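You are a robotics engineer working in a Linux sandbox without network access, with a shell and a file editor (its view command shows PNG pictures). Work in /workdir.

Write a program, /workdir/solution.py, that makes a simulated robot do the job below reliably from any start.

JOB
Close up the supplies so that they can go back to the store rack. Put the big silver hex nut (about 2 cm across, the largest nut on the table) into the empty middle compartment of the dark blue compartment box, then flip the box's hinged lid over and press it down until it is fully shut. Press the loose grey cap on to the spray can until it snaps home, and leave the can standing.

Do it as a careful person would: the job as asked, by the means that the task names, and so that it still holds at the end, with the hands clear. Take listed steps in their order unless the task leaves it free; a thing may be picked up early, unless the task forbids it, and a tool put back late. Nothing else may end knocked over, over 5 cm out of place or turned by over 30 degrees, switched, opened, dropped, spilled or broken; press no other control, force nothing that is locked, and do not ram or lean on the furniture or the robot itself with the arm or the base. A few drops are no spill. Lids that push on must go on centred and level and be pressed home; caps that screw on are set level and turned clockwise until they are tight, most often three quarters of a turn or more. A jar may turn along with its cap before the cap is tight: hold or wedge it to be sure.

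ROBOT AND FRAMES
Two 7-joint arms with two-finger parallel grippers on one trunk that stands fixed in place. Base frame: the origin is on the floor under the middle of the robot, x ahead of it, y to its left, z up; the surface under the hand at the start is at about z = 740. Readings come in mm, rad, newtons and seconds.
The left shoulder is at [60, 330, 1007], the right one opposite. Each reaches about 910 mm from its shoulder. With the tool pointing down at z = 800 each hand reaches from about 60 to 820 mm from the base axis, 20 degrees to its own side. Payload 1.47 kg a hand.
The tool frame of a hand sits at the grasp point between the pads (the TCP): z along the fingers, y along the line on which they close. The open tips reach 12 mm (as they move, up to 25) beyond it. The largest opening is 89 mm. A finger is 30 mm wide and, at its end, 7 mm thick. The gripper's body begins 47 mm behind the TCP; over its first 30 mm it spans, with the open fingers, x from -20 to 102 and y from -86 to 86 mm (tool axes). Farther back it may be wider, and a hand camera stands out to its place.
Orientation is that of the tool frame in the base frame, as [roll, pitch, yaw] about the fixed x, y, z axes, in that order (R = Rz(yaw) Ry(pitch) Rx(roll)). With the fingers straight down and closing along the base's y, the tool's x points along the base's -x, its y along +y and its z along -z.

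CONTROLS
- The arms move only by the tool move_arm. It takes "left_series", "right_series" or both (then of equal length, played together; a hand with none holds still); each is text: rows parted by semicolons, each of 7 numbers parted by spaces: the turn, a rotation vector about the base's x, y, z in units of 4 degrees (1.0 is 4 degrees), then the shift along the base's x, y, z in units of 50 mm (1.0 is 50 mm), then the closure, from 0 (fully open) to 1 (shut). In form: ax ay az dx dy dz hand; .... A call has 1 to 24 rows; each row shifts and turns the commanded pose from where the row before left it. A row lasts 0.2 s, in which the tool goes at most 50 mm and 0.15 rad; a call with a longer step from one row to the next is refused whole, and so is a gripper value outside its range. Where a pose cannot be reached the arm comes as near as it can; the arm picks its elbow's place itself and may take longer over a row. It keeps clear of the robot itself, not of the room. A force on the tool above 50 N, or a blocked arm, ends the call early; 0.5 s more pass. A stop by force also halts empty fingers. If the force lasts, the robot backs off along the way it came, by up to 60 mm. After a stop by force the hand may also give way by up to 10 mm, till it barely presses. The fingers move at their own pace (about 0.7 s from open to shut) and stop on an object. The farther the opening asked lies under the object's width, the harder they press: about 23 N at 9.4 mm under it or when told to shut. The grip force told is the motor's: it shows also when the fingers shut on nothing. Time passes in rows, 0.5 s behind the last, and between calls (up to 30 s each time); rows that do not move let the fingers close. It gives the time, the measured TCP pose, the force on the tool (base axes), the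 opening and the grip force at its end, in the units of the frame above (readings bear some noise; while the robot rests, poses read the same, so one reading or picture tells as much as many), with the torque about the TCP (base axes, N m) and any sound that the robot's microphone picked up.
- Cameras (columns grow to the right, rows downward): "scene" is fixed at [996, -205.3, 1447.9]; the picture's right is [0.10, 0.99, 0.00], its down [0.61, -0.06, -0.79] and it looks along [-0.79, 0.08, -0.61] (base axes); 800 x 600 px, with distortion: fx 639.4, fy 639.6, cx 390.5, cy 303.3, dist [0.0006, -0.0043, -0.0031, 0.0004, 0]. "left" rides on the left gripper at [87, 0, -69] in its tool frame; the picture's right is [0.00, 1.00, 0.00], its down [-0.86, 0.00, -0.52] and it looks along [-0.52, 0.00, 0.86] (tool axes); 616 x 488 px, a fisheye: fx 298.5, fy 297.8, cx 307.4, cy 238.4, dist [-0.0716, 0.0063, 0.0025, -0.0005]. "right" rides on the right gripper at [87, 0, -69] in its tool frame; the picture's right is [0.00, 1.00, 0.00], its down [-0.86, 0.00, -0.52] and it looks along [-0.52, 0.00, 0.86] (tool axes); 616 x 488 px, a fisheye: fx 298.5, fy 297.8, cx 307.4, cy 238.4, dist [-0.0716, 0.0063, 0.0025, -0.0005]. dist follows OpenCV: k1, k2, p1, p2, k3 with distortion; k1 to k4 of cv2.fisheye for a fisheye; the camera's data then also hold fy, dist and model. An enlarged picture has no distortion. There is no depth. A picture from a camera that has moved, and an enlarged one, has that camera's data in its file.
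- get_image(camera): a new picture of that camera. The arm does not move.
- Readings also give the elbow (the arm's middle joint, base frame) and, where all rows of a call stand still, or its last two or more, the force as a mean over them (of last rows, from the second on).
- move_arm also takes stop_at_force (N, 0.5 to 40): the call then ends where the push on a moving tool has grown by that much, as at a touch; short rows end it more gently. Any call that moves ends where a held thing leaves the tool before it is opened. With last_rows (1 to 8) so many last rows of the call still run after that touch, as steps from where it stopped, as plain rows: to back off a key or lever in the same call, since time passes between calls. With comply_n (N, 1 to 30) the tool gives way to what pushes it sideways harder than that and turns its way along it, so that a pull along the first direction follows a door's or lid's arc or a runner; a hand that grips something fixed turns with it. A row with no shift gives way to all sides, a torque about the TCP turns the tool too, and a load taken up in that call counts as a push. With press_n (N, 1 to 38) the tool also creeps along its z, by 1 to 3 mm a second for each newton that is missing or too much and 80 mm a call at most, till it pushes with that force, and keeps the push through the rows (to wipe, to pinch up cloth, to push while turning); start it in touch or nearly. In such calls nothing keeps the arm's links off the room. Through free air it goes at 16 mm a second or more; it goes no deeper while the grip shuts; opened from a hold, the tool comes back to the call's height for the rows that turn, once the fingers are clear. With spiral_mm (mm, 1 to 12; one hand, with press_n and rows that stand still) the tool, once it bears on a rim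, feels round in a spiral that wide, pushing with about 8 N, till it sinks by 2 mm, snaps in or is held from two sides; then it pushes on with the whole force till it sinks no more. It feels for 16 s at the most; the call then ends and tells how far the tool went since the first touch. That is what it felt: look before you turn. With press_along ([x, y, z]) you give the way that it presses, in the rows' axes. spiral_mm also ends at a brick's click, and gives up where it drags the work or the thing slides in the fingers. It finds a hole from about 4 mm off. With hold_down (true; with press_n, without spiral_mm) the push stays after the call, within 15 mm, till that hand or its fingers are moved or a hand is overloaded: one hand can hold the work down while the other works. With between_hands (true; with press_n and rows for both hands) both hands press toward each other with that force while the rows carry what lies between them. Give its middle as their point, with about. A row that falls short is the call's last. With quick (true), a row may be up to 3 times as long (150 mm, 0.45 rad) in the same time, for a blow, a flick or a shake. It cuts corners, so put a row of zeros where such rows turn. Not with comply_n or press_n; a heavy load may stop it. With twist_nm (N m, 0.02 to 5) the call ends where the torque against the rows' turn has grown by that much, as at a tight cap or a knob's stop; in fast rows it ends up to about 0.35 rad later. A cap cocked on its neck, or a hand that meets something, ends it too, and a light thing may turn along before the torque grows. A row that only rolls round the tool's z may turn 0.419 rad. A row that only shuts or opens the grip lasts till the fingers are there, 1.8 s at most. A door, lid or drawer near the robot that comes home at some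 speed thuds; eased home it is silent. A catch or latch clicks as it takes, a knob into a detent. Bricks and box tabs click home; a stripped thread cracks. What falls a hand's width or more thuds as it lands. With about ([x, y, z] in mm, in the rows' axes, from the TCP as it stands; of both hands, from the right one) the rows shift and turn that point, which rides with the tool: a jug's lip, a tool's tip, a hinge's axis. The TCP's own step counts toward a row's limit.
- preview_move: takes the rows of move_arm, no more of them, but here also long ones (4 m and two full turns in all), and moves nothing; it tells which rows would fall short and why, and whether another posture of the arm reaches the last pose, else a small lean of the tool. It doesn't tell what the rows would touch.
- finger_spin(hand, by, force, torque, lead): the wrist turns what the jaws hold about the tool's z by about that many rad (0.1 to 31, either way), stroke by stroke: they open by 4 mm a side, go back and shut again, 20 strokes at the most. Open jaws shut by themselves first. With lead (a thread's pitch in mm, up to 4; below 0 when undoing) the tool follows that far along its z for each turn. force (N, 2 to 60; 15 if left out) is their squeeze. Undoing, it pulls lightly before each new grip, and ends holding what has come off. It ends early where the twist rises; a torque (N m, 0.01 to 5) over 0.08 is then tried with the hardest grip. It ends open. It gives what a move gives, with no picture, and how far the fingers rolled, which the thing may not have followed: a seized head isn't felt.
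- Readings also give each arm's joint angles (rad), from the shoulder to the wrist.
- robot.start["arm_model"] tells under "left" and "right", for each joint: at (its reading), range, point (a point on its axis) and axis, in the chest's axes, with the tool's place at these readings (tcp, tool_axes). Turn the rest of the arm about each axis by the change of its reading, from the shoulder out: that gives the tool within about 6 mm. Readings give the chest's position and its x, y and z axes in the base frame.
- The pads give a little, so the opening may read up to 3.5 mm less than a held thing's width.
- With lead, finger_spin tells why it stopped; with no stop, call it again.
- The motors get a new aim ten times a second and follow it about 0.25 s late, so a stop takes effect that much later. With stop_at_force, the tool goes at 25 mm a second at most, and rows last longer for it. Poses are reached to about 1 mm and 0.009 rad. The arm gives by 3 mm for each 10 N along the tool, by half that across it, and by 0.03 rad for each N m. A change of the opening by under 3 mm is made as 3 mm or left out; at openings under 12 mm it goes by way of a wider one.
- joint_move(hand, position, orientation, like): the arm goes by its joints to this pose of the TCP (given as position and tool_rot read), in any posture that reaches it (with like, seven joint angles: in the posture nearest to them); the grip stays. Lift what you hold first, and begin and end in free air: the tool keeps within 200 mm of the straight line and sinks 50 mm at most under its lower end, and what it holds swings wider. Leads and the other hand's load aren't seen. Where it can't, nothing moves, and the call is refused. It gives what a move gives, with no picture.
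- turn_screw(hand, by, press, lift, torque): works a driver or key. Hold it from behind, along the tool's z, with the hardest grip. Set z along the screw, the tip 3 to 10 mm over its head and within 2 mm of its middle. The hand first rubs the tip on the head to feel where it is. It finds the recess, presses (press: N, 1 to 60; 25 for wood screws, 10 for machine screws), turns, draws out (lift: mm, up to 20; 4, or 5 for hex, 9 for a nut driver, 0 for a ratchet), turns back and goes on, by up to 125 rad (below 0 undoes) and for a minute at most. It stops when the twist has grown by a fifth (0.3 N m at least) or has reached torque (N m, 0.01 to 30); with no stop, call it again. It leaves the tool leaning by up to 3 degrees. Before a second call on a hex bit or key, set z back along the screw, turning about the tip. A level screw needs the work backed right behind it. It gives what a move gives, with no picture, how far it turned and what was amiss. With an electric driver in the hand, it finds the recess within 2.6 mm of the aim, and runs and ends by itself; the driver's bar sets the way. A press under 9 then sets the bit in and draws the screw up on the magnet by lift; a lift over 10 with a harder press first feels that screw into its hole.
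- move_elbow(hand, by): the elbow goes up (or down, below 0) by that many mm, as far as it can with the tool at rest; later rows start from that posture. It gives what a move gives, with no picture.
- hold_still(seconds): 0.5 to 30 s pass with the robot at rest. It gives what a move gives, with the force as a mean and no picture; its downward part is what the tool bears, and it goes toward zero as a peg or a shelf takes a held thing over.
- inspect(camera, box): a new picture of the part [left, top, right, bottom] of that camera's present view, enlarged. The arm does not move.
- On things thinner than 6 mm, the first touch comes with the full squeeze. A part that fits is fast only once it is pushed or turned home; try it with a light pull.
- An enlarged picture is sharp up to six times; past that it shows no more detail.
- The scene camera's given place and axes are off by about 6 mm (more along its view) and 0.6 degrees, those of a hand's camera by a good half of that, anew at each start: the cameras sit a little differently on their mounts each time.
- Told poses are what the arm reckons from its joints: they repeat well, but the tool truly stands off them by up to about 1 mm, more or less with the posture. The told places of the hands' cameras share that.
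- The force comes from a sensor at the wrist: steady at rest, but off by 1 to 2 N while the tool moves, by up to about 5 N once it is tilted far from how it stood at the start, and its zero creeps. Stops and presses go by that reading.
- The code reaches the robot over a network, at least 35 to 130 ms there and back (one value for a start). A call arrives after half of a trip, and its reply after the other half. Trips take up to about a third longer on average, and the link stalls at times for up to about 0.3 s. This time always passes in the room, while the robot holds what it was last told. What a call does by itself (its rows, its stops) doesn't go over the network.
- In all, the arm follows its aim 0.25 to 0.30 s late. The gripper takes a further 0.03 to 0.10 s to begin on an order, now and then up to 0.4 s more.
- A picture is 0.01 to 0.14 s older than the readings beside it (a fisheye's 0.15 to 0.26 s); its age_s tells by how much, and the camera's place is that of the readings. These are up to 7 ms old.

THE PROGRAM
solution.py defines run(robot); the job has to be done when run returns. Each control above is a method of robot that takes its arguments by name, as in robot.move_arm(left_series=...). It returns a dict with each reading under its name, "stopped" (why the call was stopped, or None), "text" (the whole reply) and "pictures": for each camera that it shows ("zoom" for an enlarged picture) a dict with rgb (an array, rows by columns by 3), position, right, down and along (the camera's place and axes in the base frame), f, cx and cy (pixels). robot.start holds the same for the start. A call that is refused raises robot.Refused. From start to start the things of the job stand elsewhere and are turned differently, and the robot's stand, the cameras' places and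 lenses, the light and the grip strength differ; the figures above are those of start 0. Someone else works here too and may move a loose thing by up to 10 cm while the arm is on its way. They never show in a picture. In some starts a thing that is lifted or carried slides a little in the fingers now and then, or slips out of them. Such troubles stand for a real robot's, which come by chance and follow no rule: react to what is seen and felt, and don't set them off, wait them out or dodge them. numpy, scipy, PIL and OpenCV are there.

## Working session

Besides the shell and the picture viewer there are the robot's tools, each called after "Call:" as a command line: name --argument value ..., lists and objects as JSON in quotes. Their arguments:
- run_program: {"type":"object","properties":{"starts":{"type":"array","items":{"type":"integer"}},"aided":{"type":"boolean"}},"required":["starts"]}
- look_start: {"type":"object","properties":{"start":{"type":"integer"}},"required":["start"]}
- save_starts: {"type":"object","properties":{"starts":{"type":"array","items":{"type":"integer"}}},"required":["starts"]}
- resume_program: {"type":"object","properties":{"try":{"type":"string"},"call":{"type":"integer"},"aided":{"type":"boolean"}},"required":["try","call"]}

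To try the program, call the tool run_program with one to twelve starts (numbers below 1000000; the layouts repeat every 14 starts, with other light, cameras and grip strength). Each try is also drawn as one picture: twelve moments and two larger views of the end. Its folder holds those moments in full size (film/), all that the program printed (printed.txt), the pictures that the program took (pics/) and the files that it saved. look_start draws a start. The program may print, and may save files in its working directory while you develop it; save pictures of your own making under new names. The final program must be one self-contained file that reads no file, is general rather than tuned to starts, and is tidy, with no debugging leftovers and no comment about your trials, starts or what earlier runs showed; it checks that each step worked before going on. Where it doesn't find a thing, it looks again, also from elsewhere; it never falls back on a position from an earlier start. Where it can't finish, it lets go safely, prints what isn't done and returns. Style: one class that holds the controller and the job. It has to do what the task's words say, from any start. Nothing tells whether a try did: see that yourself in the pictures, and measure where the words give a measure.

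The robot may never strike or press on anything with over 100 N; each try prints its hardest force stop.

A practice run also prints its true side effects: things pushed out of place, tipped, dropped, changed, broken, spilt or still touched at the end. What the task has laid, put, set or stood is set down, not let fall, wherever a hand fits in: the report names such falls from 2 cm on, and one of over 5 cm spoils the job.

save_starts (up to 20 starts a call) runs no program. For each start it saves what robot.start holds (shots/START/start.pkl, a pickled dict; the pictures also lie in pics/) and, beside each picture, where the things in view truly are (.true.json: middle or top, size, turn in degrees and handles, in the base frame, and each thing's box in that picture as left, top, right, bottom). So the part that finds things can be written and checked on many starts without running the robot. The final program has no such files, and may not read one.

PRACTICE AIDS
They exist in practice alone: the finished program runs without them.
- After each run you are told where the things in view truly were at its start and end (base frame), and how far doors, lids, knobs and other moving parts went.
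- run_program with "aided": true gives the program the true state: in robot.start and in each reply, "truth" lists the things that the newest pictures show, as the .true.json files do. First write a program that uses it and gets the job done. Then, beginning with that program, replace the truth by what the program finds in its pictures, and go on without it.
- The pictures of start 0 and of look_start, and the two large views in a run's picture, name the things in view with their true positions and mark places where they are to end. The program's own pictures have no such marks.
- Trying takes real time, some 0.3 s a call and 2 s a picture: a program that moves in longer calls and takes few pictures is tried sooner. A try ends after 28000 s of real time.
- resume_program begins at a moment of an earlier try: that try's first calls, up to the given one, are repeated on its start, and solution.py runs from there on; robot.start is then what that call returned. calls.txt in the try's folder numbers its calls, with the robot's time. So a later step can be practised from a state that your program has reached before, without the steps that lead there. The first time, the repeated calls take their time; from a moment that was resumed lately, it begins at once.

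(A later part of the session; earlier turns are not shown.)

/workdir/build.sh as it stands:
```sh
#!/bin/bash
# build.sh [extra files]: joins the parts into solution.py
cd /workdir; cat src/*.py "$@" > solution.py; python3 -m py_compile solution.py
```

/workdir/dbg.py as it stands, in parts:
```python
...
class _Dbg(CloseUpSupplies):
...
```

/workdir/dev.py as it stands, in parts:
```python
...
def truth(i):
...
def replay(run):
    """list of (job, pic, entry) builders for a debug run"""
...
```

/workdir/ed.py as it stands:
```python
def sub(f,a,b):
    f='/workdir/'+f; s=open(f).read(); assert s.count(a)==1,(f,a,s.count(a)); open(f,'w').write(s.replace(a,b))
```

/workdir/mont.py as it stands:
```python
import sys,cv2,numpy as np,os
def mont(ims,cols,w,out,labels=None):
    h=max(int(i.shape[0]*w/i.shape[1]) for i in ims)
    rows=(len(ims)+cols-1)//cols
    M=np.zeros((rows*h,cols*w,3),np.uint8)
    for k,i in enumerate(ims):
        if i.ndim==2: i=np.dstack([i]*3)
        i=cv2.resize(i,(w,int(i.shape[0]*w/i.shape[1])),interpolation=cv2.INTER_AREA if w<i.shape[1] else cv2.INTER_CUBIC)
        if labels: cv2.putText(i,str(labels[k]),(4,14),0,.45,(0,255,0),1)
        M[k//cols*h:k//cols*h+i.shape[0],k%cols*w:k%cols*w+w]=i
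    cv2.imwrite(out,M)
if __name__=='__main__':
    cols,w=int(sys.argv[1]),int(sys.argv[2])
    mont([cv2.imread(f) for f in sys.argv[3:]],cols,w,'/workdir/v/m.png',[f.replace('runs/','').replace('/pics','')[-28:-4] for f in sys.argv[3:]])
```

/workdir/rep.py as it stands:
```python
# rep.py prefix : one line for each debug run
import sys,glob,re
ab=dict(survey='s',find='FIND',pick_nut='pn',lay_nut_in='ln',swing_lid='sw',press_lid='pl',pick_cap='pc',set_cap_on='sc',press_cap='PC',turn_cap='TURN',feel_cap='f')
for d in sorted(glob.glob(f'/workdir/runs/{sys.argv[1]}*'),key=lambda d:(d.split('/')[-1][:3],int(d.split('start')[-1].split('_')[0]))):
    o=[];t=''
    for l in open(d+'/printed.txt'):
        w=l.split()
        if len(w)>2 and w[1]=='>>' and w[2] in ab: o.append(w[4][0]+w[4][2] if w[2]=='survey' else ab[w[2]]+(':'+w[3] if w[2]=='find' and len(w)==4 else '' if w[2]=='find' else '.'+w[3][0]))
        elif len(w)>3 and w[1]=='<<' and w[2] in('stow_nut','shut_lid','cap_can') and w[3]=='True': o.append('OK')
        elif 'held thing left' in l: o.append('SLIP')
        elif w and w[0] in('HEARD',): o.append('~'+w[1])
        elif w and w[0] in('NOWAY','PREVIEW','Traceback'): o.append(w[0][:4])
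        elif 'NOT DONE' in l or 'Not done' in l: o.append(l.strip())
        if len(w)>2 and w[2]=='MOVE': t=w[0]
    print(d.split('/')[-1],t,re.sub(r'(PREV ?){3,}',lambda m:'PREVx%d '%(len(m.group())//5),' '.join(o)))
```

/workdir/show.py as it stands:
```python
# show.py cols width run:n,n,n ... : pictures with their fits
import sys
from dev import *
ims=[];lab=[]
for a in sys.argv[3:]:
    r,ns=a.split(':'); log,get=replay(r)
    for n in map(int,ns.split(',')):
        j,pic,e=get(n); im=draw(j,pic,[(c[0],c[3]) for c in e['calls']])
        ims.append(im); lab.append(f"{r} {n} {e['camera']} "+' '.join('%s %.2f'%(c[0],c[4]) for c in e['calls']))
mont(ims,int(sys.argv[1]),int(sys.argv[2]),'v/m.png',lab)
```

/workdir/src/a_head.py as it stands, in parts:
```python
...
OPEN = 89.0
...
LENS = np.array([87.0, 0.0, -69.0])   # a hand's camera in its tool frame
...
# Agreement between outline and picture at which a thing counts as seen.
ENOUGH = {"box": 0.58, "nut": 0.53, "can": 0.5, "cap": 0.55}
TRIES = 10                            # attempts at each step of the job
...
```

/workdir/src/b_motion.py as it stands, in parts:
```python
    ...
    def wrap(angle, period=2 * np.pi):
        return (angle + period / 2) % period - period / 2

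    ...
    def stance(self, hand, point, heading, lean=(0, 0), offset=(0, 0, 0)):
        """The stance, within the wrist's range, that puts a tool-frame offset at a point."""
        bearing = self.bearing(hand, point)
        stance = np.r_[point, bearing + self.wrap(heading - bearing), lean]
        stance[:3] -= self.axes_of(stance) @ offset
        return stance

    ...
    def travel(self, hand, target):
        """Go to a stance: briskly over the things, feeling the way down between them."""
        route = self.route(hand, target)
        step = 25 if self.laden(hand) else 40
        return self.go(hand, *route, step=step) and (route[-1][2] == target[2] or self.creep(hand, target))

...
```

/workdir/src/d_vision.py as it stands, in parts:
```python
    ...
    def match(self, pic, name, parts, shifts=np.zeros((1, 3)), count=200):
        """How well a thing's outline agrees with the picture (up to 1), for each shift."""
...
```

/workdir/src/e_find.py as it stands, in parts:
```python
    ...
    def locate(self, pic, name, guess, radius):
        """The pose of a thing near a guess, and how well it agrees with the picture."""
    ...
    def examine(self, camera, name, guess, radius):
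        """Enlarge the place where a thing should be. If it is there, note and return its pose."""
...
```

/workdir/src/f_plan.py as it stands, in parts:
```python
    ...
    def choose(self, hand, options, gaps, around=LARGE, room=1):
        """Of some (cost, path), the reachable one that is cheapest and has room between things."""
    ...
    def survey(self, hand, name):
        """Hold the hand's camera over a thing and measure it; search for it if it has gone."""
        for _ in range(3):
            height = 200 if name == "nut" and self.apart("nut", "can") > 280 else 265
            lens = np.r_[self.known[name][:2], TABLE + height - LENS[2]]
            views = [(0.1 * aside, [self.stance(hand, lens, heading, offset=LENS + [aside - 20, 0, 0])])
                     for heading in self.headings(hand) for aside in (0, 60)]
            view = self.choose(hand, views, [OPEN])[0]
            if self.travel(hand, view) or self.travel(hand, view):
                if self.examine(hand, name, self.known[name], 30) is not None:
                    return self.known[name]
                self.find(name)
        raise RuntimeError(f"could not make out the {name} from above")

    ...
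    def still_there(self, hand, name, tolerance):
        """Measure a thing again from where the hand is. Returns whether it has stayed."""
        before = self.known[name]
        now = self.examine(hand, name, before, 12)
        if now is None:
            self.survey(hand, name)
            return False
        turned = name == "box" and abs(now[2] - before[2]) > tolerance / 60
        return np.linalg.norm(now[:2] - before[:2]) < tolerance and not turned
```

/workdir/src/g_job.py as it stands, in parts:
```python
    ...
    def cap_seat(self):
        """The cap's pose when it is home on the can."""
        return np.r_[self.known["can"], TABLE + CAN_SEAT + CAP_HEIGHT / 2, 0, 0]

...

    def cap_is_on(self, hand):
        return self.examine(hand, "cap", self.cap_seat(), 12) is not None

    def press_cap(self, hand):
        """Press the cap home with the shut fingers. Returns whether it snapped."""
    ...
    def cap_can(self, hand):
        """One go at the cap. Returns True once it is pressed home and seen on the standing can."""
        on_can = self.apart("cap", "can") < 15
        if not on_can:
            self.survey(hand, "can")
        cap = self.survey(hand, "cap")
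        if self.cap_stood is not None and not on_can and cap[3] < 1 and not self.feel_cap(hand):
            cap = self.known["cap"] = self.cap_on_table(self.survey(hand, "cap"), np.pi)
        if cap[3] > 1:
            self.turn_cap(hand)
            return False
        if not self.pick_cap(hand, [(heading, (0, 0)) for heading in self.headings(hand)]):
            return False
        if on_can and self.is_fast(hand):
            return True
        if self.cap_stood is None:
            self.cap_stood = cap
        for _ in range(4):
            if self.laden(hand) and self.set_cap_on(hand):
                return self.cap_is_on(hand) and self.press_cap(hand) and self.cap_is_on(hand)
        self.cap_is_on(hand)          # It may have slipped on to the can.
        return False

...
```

```bash
cd /workdir && grep "LOC " runs/01[0-8]_*/printed.txt | sed 's/  */ /g; s/runs.//; s/.printed.txt//; s/: /:/; s/\[ /[/' | python3 -c "
import sys,re,collections,numpy as np
exec(open('dev.py').read())
d=collections.defaultdict(list)
for l in sys.stdin:
    m=re.match(r'(\S+)_start(\d+)\S*:\S+ LOC (\d+) (\w+) (\w+) r (\d+) \[([^\]]*)\] score (\S+).*TRUE (.*)',l)
    if not m: continue
    run,st,n,cam,name,r,p,s,t=m.groups(); p=np.array(p.split(),float); t=eval(t)
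    if t is None:
        if run in('015','016','011'): continue
        t=truth(int(st))[name]
    ok=np.linalg.norm(p[:2]-t[:2])<15
    d[name,bool(ok)].append((float(s),f'{run}_{st}:{n}{cam[0]}'))
for k,v in sorted(d.items()):
    v.sort(reverse=not k[1]); print(k,len(v),' '.join('%.2f(%s)'%x for x in v[:9]))"
```

```text
('box', False) 47 0.91(010_3:61s) 0.90(010_3:65s) 0.82(010_3:16s) 0.81(010_3:46s) 0.81(010_3:41s) 0.81(010_3:36s) 0.81(010_3:26s) 0.81(010_3:21s) 0.80(010_3:51s)
('box', True) 416 0.18(010_7:76s) 0.22(010_0:25r) 0.23(010_0:35r) 0.23(010_0:45r) 0.34(010_0:65r) 0.41(010_0:75r) 0.50(010_0:24s) 0.50(010_0:34s) 0.50(010_0:44s)
('can', False) 46 0.74(017_17:12s) 0.74(014_17:12s) 0.68(016_3:12s) 0.65(015_3:12s) 0.64(010_3:56s) 0.63(014_15:11s) 0.62(013_3:29s) 0.62(010_3:52s) 0.62(010_3:42s)
('can', True) 289 0.06(013_11:26s) 0.18(018_39:63l) 0.19(010_2:16r) 0.30(010_2:15s) 0.32(010_7:62s) 0.38(013_11:44s) 0.42(011_2:41l) 0.43(011_12:34l) 0.43(011_2:45l)
('cap', False) 73 0.92(011_12:11s) 0.39(014_27:100l) 0.38(014_27:93l) 0.38(014_27:36s) 0.37(014_27:48l) 0.36(014_27:98r) 0.36(014_27:91r) 0.36(014_27:50r) 0.36(014_27:133l)
('cap', True) 347 0.01(014_27:116r) 0.01(014_27:160r) 0.02(014_27:77r) 0.03(018_37:49l) 0.05(014_27:35l) 0.08(018_38:50l) 0.12(014_27:118l) 0.12(014_27:151l) 0.13(014_27:109l)
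('nut', False) 45 0.93(013_1:29s) 0.90(013_1:14s) 0.88(017_17:14s) 0.88(014_17:14s) 0.85(017_27:14s) 0.85(017_17:37s) 0.85(014_27:14s) 0.85(013_8:14s) 0.85(011_12:12s)
('nut', True) 260 0.29(010_5:18r) 0.30(010_0:32r) 0.31(010_0:22r) 0.31(010_3:24r) 0.32(010_3:19r) 0.33(010_3:44r) 0.34(010_3:54r) 0.35(010_3:39r) 0.35(010_3:49r)
```

```bash
cd /workdir && cat > marg.py <<'E'
import sys,re,collections,numpy as np,glob
exec(open('dev.py').read())
d=collections.defaultdict(list)
for f in glob.glob('runs/0*/printed.txt'):
    run,st=re.match(r'runs/(\d+)_start(\d+)',f).groups()
    if int(run)<int(sys.argv[1]) or (run,st)==('014','27'): continue
    for l in open(f):
        m=re.search(r'LOC (\d+) (\w+) (\w+) r (\d+) \[([^\]]*)\] score (\S+).*TRUE (.*)',l)
        if not m: continue
        n,cam,name,r,p,s,t=m.groups(); p=np.array(p.split(),float); t=eval(t)
        if t is None:
            if run in('015','016'): continue
            t=truth(int(st))[name]
        ok=np.linalg.norm(p[:2]-t[:2])<(30 if cam=='scene' else 12)
        d[name,bool(ok)].append((float(s),f'{run}_{st}:{n}{cam[0]}'))
for k,v in sorted(d.items()):
    v.sort(reverse=not k[1]); print(k,len(v),' '.join('%.2f(%s)'%x for x in v[:8]))
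E
python3 marg.py 13
```

```text
('box', False) 37 0.51(018_39:34r) 0.50(018_38:21r) 0.48(013_6:75l) 0.47(013_6:81r) 0.44(018_36:22r) 0.44(013_6:88l) 0.43(018_38:34r) 0.42(013_6:70l)
('box', True) 308 0.52(018_39:35r) 0.56(013_1:16r) 0.56(013_6:25r) 0.61(018_39:9l) 0.64(013_13:25r) 0.66(017_27:25r) 0.66(018_39:28s) 0.67(017_31:37r)
('can', False) 19 0.51(013_11:48r) 0.49(013_11:61r) 0.46(013_11:72r) 0.46(013_11:67r) 0.25(013_11:66r) 0.22(013_11:30s) 0.18(018_39:63l) 0.18(013_11:31s)
('can', True) 217 0.06(013_11:26s) 0.38(013_11:44s) 0.42(013_1:17s) 0.57(013_1:21s) 0.59(017_34:11s) 0.59(018_37:74l) 0.60(013_13:16s) 0.61(013_13:29s)
('cap', False) 12 0.30(016_9:17l) 0.19(018_37:55r) 0.18(018_37:54r) 0.06(014_6:30s) 0.04(018_38:49l) 0.04(018_36:42l) 0.03(018_36:43l) 0.01(018_39:50l)
('cap', True) 256 0.03(018_37:49l) 0.08(018_38:50l) 0.55(013_8:37l) 0.55(018_37:53r) 0.58(013_8:36l) 0.58(018_39:54l) 0.59(014_17:35l) 0.59(018_37:76l)
('nut', False) 22 0.43(017_35:15s) 0.41(018_39:13s) 0.40(017_32:14r) 0.35(018_39:12l) 0.34(014_19:13s) 0.33(017_27:13l) 0.32(018_39:14s) 0.29(014_21:20r)
('nut', True) 176 0.55(013_6:94l) 0.55(013_6:99l) 0.56(013_6:104l) 0.68(013_6:39r) 0.68(013_6:44r) 0.70(013_6:49r) 0.71(018_39:17r) 0.78(018_36:30r)
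```

```bash
cd /workdir && OMP_NUM_THREADS=1 python3 - <<'E'
from dev import *
log,get=replay('013_start11')
out=[]
for n,e in enumerate(log):
    for c in e['calls']:
        if c[0]=='can':
            j,pic,e=get(n); j.cap_stood=None
            p,s=j.locate(pic,'can',c[1],c[2]); out.append('%d%s:%.2f>%.2f(%d)'%(n,e['camera'][0],c[4],s,np.linalg.norm(p-truth(11)['can'])))
print(' '.join(out))
E
python3 show.py 3 400 018_start37:74 017_start27:25 017_start31:37
```

```text
12l:0.87>0.87(1) 16r:0.78>0.80(3) 26s:0.06>0.08(8) 30s:0.22>0.23(321) 31s:0.18>0.15(775) 44s:0.38>0.50(4) 48r:0.51>0.28(502) 57l:0.07>0.07(514) 61r:0.49>0.30(502) 62l:0.07>0.07(518) 66r:0.25>0.21(473) 67r:0.46>0.26(501) 68l:0.08>0.08(514) 72r:0.46>0.29(501) 79l:0.07>0.07(514) 83r:0.65>0.67(11) 84l:0.86>0.86(0) 87l:0.74>0.73(1)
```

View /workdir/v/m.png

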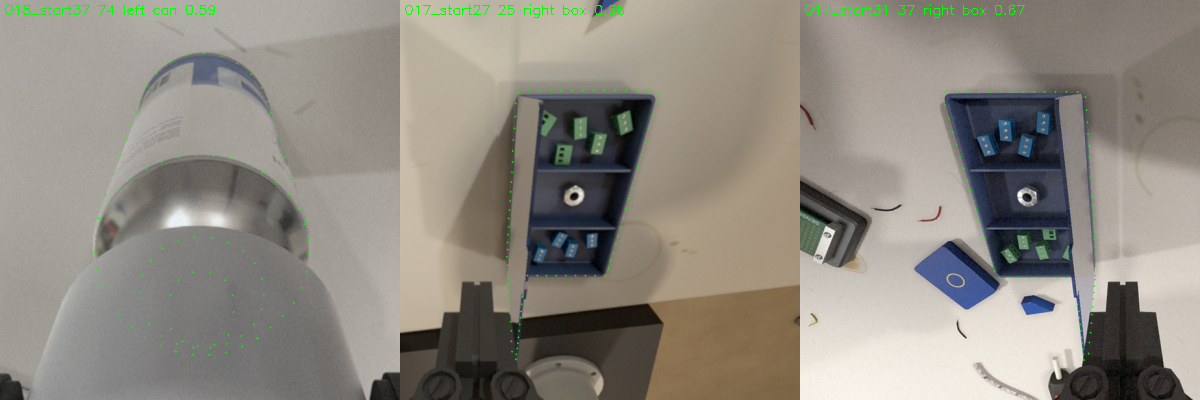

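```bash
cd /workdir && python3 - <<'E'
from ed import sub
A,F,G='src/a_head.py','src/f_plan.py','src/g_job.py'
sub(A,'"can": 0.5, "cap": 0.55','"can": 0.45, "cap": 0.48')
sub(F,'''        for _ in range(3):
            height = 200''','''        tried = []
        for _ in range(3):
            height = 200''')
sub(F,'''            views = [(0.1 * aside, [self.stance(hand, lens, heading, offset=LENS + [aside - 20, 0, 0])])
                     for heading in self.headings(hand) for aside in (0, 60)]
            view = self.choose(hand, views, [OPEN])[0]
''','''            headings = [h for h in self.headings(hand) if all(abs(self.wrap(h - old)) > 0.6 for old in tried)]
            views = [(0.1 * aside, [self.stance(hand, lens, heading, offset=LENS + [aside - 20, 0, 0])])
                     for heading in headings for aside in (0, 60)]
            view = self.choose(hand, views, [OPEN])[0]
            tried.append(view[3])
''')
sub(F,'''        """Measure a thing again from where the hand is. Returns whether it has stayed."""
        before = self.known[name]
        now = self.examine(hand, name, before, 12)
        if now is None:
            self.survey(hand, name)
            return False
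        turned = name == "box" and abs(now[2] - before[2]) > tolerance / 60
        return np.linalg.norm(now[:2] - before[:2]) < tolerance and not turned
''','''        """Measure a thing again, from elsewhere if it does not show from here. Returns whether it has stayed."""
        before, here = self.known[name], self.aim[hand]
        shows = self.examine(hand, name, before, 12) is not None
        now = self.known[name] if shows else self.survey(hand, name)
        moved = np.linalg.norm(now[:2] - before[:2]) > tolerance
        turned = name == "box" and abs(self.wrap(now[2] - before[2])) > tolerance / 60
        return not (moved or turned) and (shows or self.travel(hand, here))
''')
sub(G,'''    def cap_is_on(self, hand):
        return self.examine(hand, "cap", self.cap_seat(), 12) is not None

''','')
sub(G,'''                return self.cap_is_on(hand) and self.press_cap(hand) and self.cap_is_on(hand)
        self.cap_is_on(hand)          # It may have slipped on to the can.
''','''                return self.still_there(hand, "cap", 8) and self.press_cap(hand) and self.still_there(hand, "cap", 8)
        self.examine(hand, "cap", self.cap_seat(), 12)      # It may have slipped on to the can.
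''')
E
cat > x_blind.py <<'E'

_ex = _Dbg.examine
def _blind(self, camera, name, guess, radius):
    if radius == 12: print('BLIND', name); return None
    return _ex(self, camera, name, guess, radius)
_Dbg.examine = _blind
E
./build.sh dbg.py x_blind.py; awk 'length>118{print FILENAME": "FNR": "length}' src/*.py
```

```text
(no output)
```

Call:
run_program --starts '[40,41]' --aided true

```text
start 40: the program ran to its end; ended at 232 s after 169 calls; force stops 0; side effects: none; picture: runs/019_start40/film.png
truly, at the start (base frame, mm): nut middle [300.0, 85.0, 744.0], turned -4.0 degrees; parts organiser top [247.0, -213.0, 743.0], turned -107.0 degrees; organiser lid middle [199.0, -198.0, 818.0], turned to 91.9 degrees (shut 0.0, open 92.0); spray can middle [365.0, 329.0, 829.0], turned 50.0 degrees; lid middle [380.0, 230.0, 766.0], turned -90.0 degrees; marker pen middle [500.0, 295.0, 749.0], turned -20.0 degrees; wire offcut middle [548.0, 230.0, 741.0], turned 128.0 degrees; plastic offcut middle [545.0, 336.0, 746.0], turned 84.0 degrees; sanding drum middle [512.0, 403.0, 761.0], turned to 0.0 degrees (shut 0.0, open 360.0); terminal block middle [298.0, -163.0, 750.0], turned -94.0 degrees; terminal block middle [270.0, -177.0, 748.0], turned -108.0 degrees; terminal block middle [259.0, -153.0, 748.0], turned -87.0 degrees; terminal block middle [241.0, -167.0, 750.0], turned -98.0 degrees; terminal block middle [230.0, -146.0, 750.0], turned -121.0 degrees; wire offcut middle [599.0, 342.0, 741.0], turned 69.0 degrees; parts organiser middle [247.0, -213.0, 753.0], turned -107.0 degrees
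truly, at the end (base frame, mm): parts organiser top [247.0, -214.0, 743.0], turned -107.0 degrees; organiser lid middle [248.0, -215.0, 768.0], turned to -0.0 degrees (shut 0.0, open 92.0); spray can middle [365.0, 329.0, 829.0], turned 50.0 degrees; lid middle [365.0, 329.0, 913.0], turned -75.0 degrees; rotary tool switch middle [505.0, 502.0, 786.0], slid to 0.0 (shut 0.0, open 8.0); sanding drum middle [512.0, 403.0, 761.0], turned to 0.0 degrees (shut 0.0, open 360.0); rotary tool middle [505.0, 498.0, 761.0], turned -86.0 degrees; wire offcut middle [482.0, 410.0, 741.0], turned -36.0 degrees; plastic offcut middle [488.0, -379.0, 746.0], turned 151.0 degrees; sensor mount plate middle [525.0, -460.0, 746.0], turned -96.0 degrees; parts organiser middle [247.0, -214.0, 753.0], turned -107.0 degrees; marker pen middle [500.0, 295.0, 749.0], turned -20.0 degrees; plastic offcut middle [545.0, 336.0, 746.0], turned 84.0 degrees
truly, parts that move: organiser lid turns from 0 (shut) to 92 (open) degrees: 91.9 at the start, -0 to 91.9 on the way, -0 at the end; sanding drum turns from 0 (shut) to 360 (open) degrees: 0 at the start, 0 to 0 on the way, 0 at the end; rotary tool switch slides from 0 (shut) to 8 (open) mm: 0 at the start, 0 to 0 on the way, 0 at the end; glue gun trigger slides from 0 (shut) to 8 (open) mm: -0 at the start, -0 to -0 on the way, -0 at the end; glue gun switch slides from 0 (shut) to 8 (open) mm: 0 at the start, 0 to 0 on the way, 0 at the end; tape lock slides from 0 (shut) to 6 (open) mm: 0 at the start, 0 to 0 on the way, 0 at the end

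start 41: the program ran to its end; ended at 245 s after 174 calls; force stops 0; side effects: none; picture: runs/019_start41/film.png
truly, at the start (base frame, mm): nut middle [330.0, -6.0, 744.0], turned -2.0 degrees; parts organiser top [354.0, -341.0, 743.0], turned 171.0 degrees; organiser lid middle [362.0, -291.0, 818.0], turned to 91.8 degrees (shut 0.0, open 92.0); spray can middle [230.0, 148.0, 829.0], turned -169.0 degrees; lid middle [380.0, 230.0, 766.0], turned -90.0 degrees; terminal block middle [312.0, -300.0, 750.0], turned 162.0 degrees; terminal block middle [417.0, -325.0, 748.0], turned 141.0 degrees; terminal block middle [391.0, -340.0, 748.0], turned 170.0 degrees; parts organiser middle [354.0, -341.0, 753.0], turned 171.0 degrees; terminal block middle [410.0, -352.0, 750.0], turned -180.0 degrees; terminal block middle [298.0, -315.0, 750.0], turned 158.0 degrees; terminal block middle [312.0, -334.0, 750.0], turned 149.0 degrees; terminal block middle [395.0, -367.0, 750.0], turned 168.0 degrees; terminal block middle [298.0, -346.0, 750.0], turned 164.0 degrees; terminal block middle [306.0, -365.0, 750.0], turned -179.0 degrees; terminal block middle [408.0, -386.0, 750.0], turned -165.0 degrees
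truly, at the end (base frame, mm): parts organiser top [355.0, -341.0, 743.0], turned 171.0 degrees; organiser lid middle [355.0, -342.0, 768.0], turned to -0.0 degrees (shut 0.0, open 92.0); spray can middle [230.0, 148.0, 829.0], turned -169.0 degrees; lid middle [230.0, 148.0, 913.0], turned -109.0 degrees; parts organiser middle [355.0, -341.0, 753.0], turned 171.0 degrees; rotary tool switch middle [505.0, 502.0, 786.0], slid to 0.0 (shut 0.0, open 8.0); sanding drum middle [512.0, 403.0, 761.0], turned to 0.0 degrees (shut 0.0, open 360.0); rotary tool middle [505.0, 498.0, 761.0], turned -86.0 degrees; wire offcut middle [482.0, 410.0, 741.0], turned -36.0 degrees; plastic offcut middle [488.0, -379.0, 746.0], turned 151.0 degrees; wire offcut middle [487.0, -519.0, 741.0], turned -8.0 degrees; sensor mount plate middle [525.0, -460.0, 746.0], turned -96.0 degrees; marker pen middle [500.0, 295.0, 749.0], turned -20.0 degrees; wire offcut middle [512.0, -550.0, 741.0], turned -32.0 degrees; plastic offcut middle [545.0, 336.0, 746.0], turned 84.0 degrees; wire offcut middle [484.0, -633.0, 741.0], turned 78.0 degrees
truly, parts that move: organiser lid turns from 0 (shut) to 92 (open) degrees: 91.8 at the start, -0 to 91.8 on the way, -0 at the end; rotary tool switch slides from 0 (shut) to 8 (open) mm: 0 at the start, 0 to 0 on the way, 0 at the end; sanding drum turns from 0 (shut) to 360 (open) degrees: 0 at the start, 0 to 0 on the way, 0 at the end; glue gun switch slides from 0 (shut) to 8 (open) mm: 0 at the start, 0 to 0 on the way, 0 at the end; glue gun trigger slides from 0 (shut) to 8 (open) mm: -0 at the start, -0 to -0 on the way, -0 at the end
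```

```bash
cd /workdir && python3 rep.py 019; ls runs/019_start40 runs/019_start40/film; sed -n '60,64p' runs/017_start17/calls.txt | cut -c1-260; grep -i -E "snap|left the tool|thud" runs/017_start17/calls.txt | cut -c1-200; ./build.sh; md5sum solution.py; tail -5 solution.py
```

```text
019_start40 231.7 FIND bx nt pn.l nt ln.l bx bx nt OK bx sw.l bx bx pl.l bx OK cn cp pc.l cp sc.l cn cp PC.l f.l ~snap cp OK
019_start41 244.5 FIND bx nt pn.r cn nt ln.r bx bx nt OK bx sw.r bx bx pl.r bx OK cn cp pc.l cp sc.l cn cp PC.l f.l ~snap cp OK
runs/019_start40:
calls.txt
film
film.png
log.pkl
pics
printed.txt
solution.py

runs/019_start40/film:
00_0s.png
01_13s.png
02_27s.png
03_43s.png
04_66s.png
05_89s.png
06_99s.png
07_122s.png
08_149s.png
09_187s.png
10_208s.png
11_232s.png
60 69.8 s get_image
61 70.0 s inspect
62 70.5 s preview_move
63 71.9 s move_arm
64 73.0 s hold_still
700c560e2aeeded2d212c342e7423f56  solution.py
        self.stand_by(HANDS, PARKED)


def run(robot):
    CloseUpSupplies(robot).run()
```

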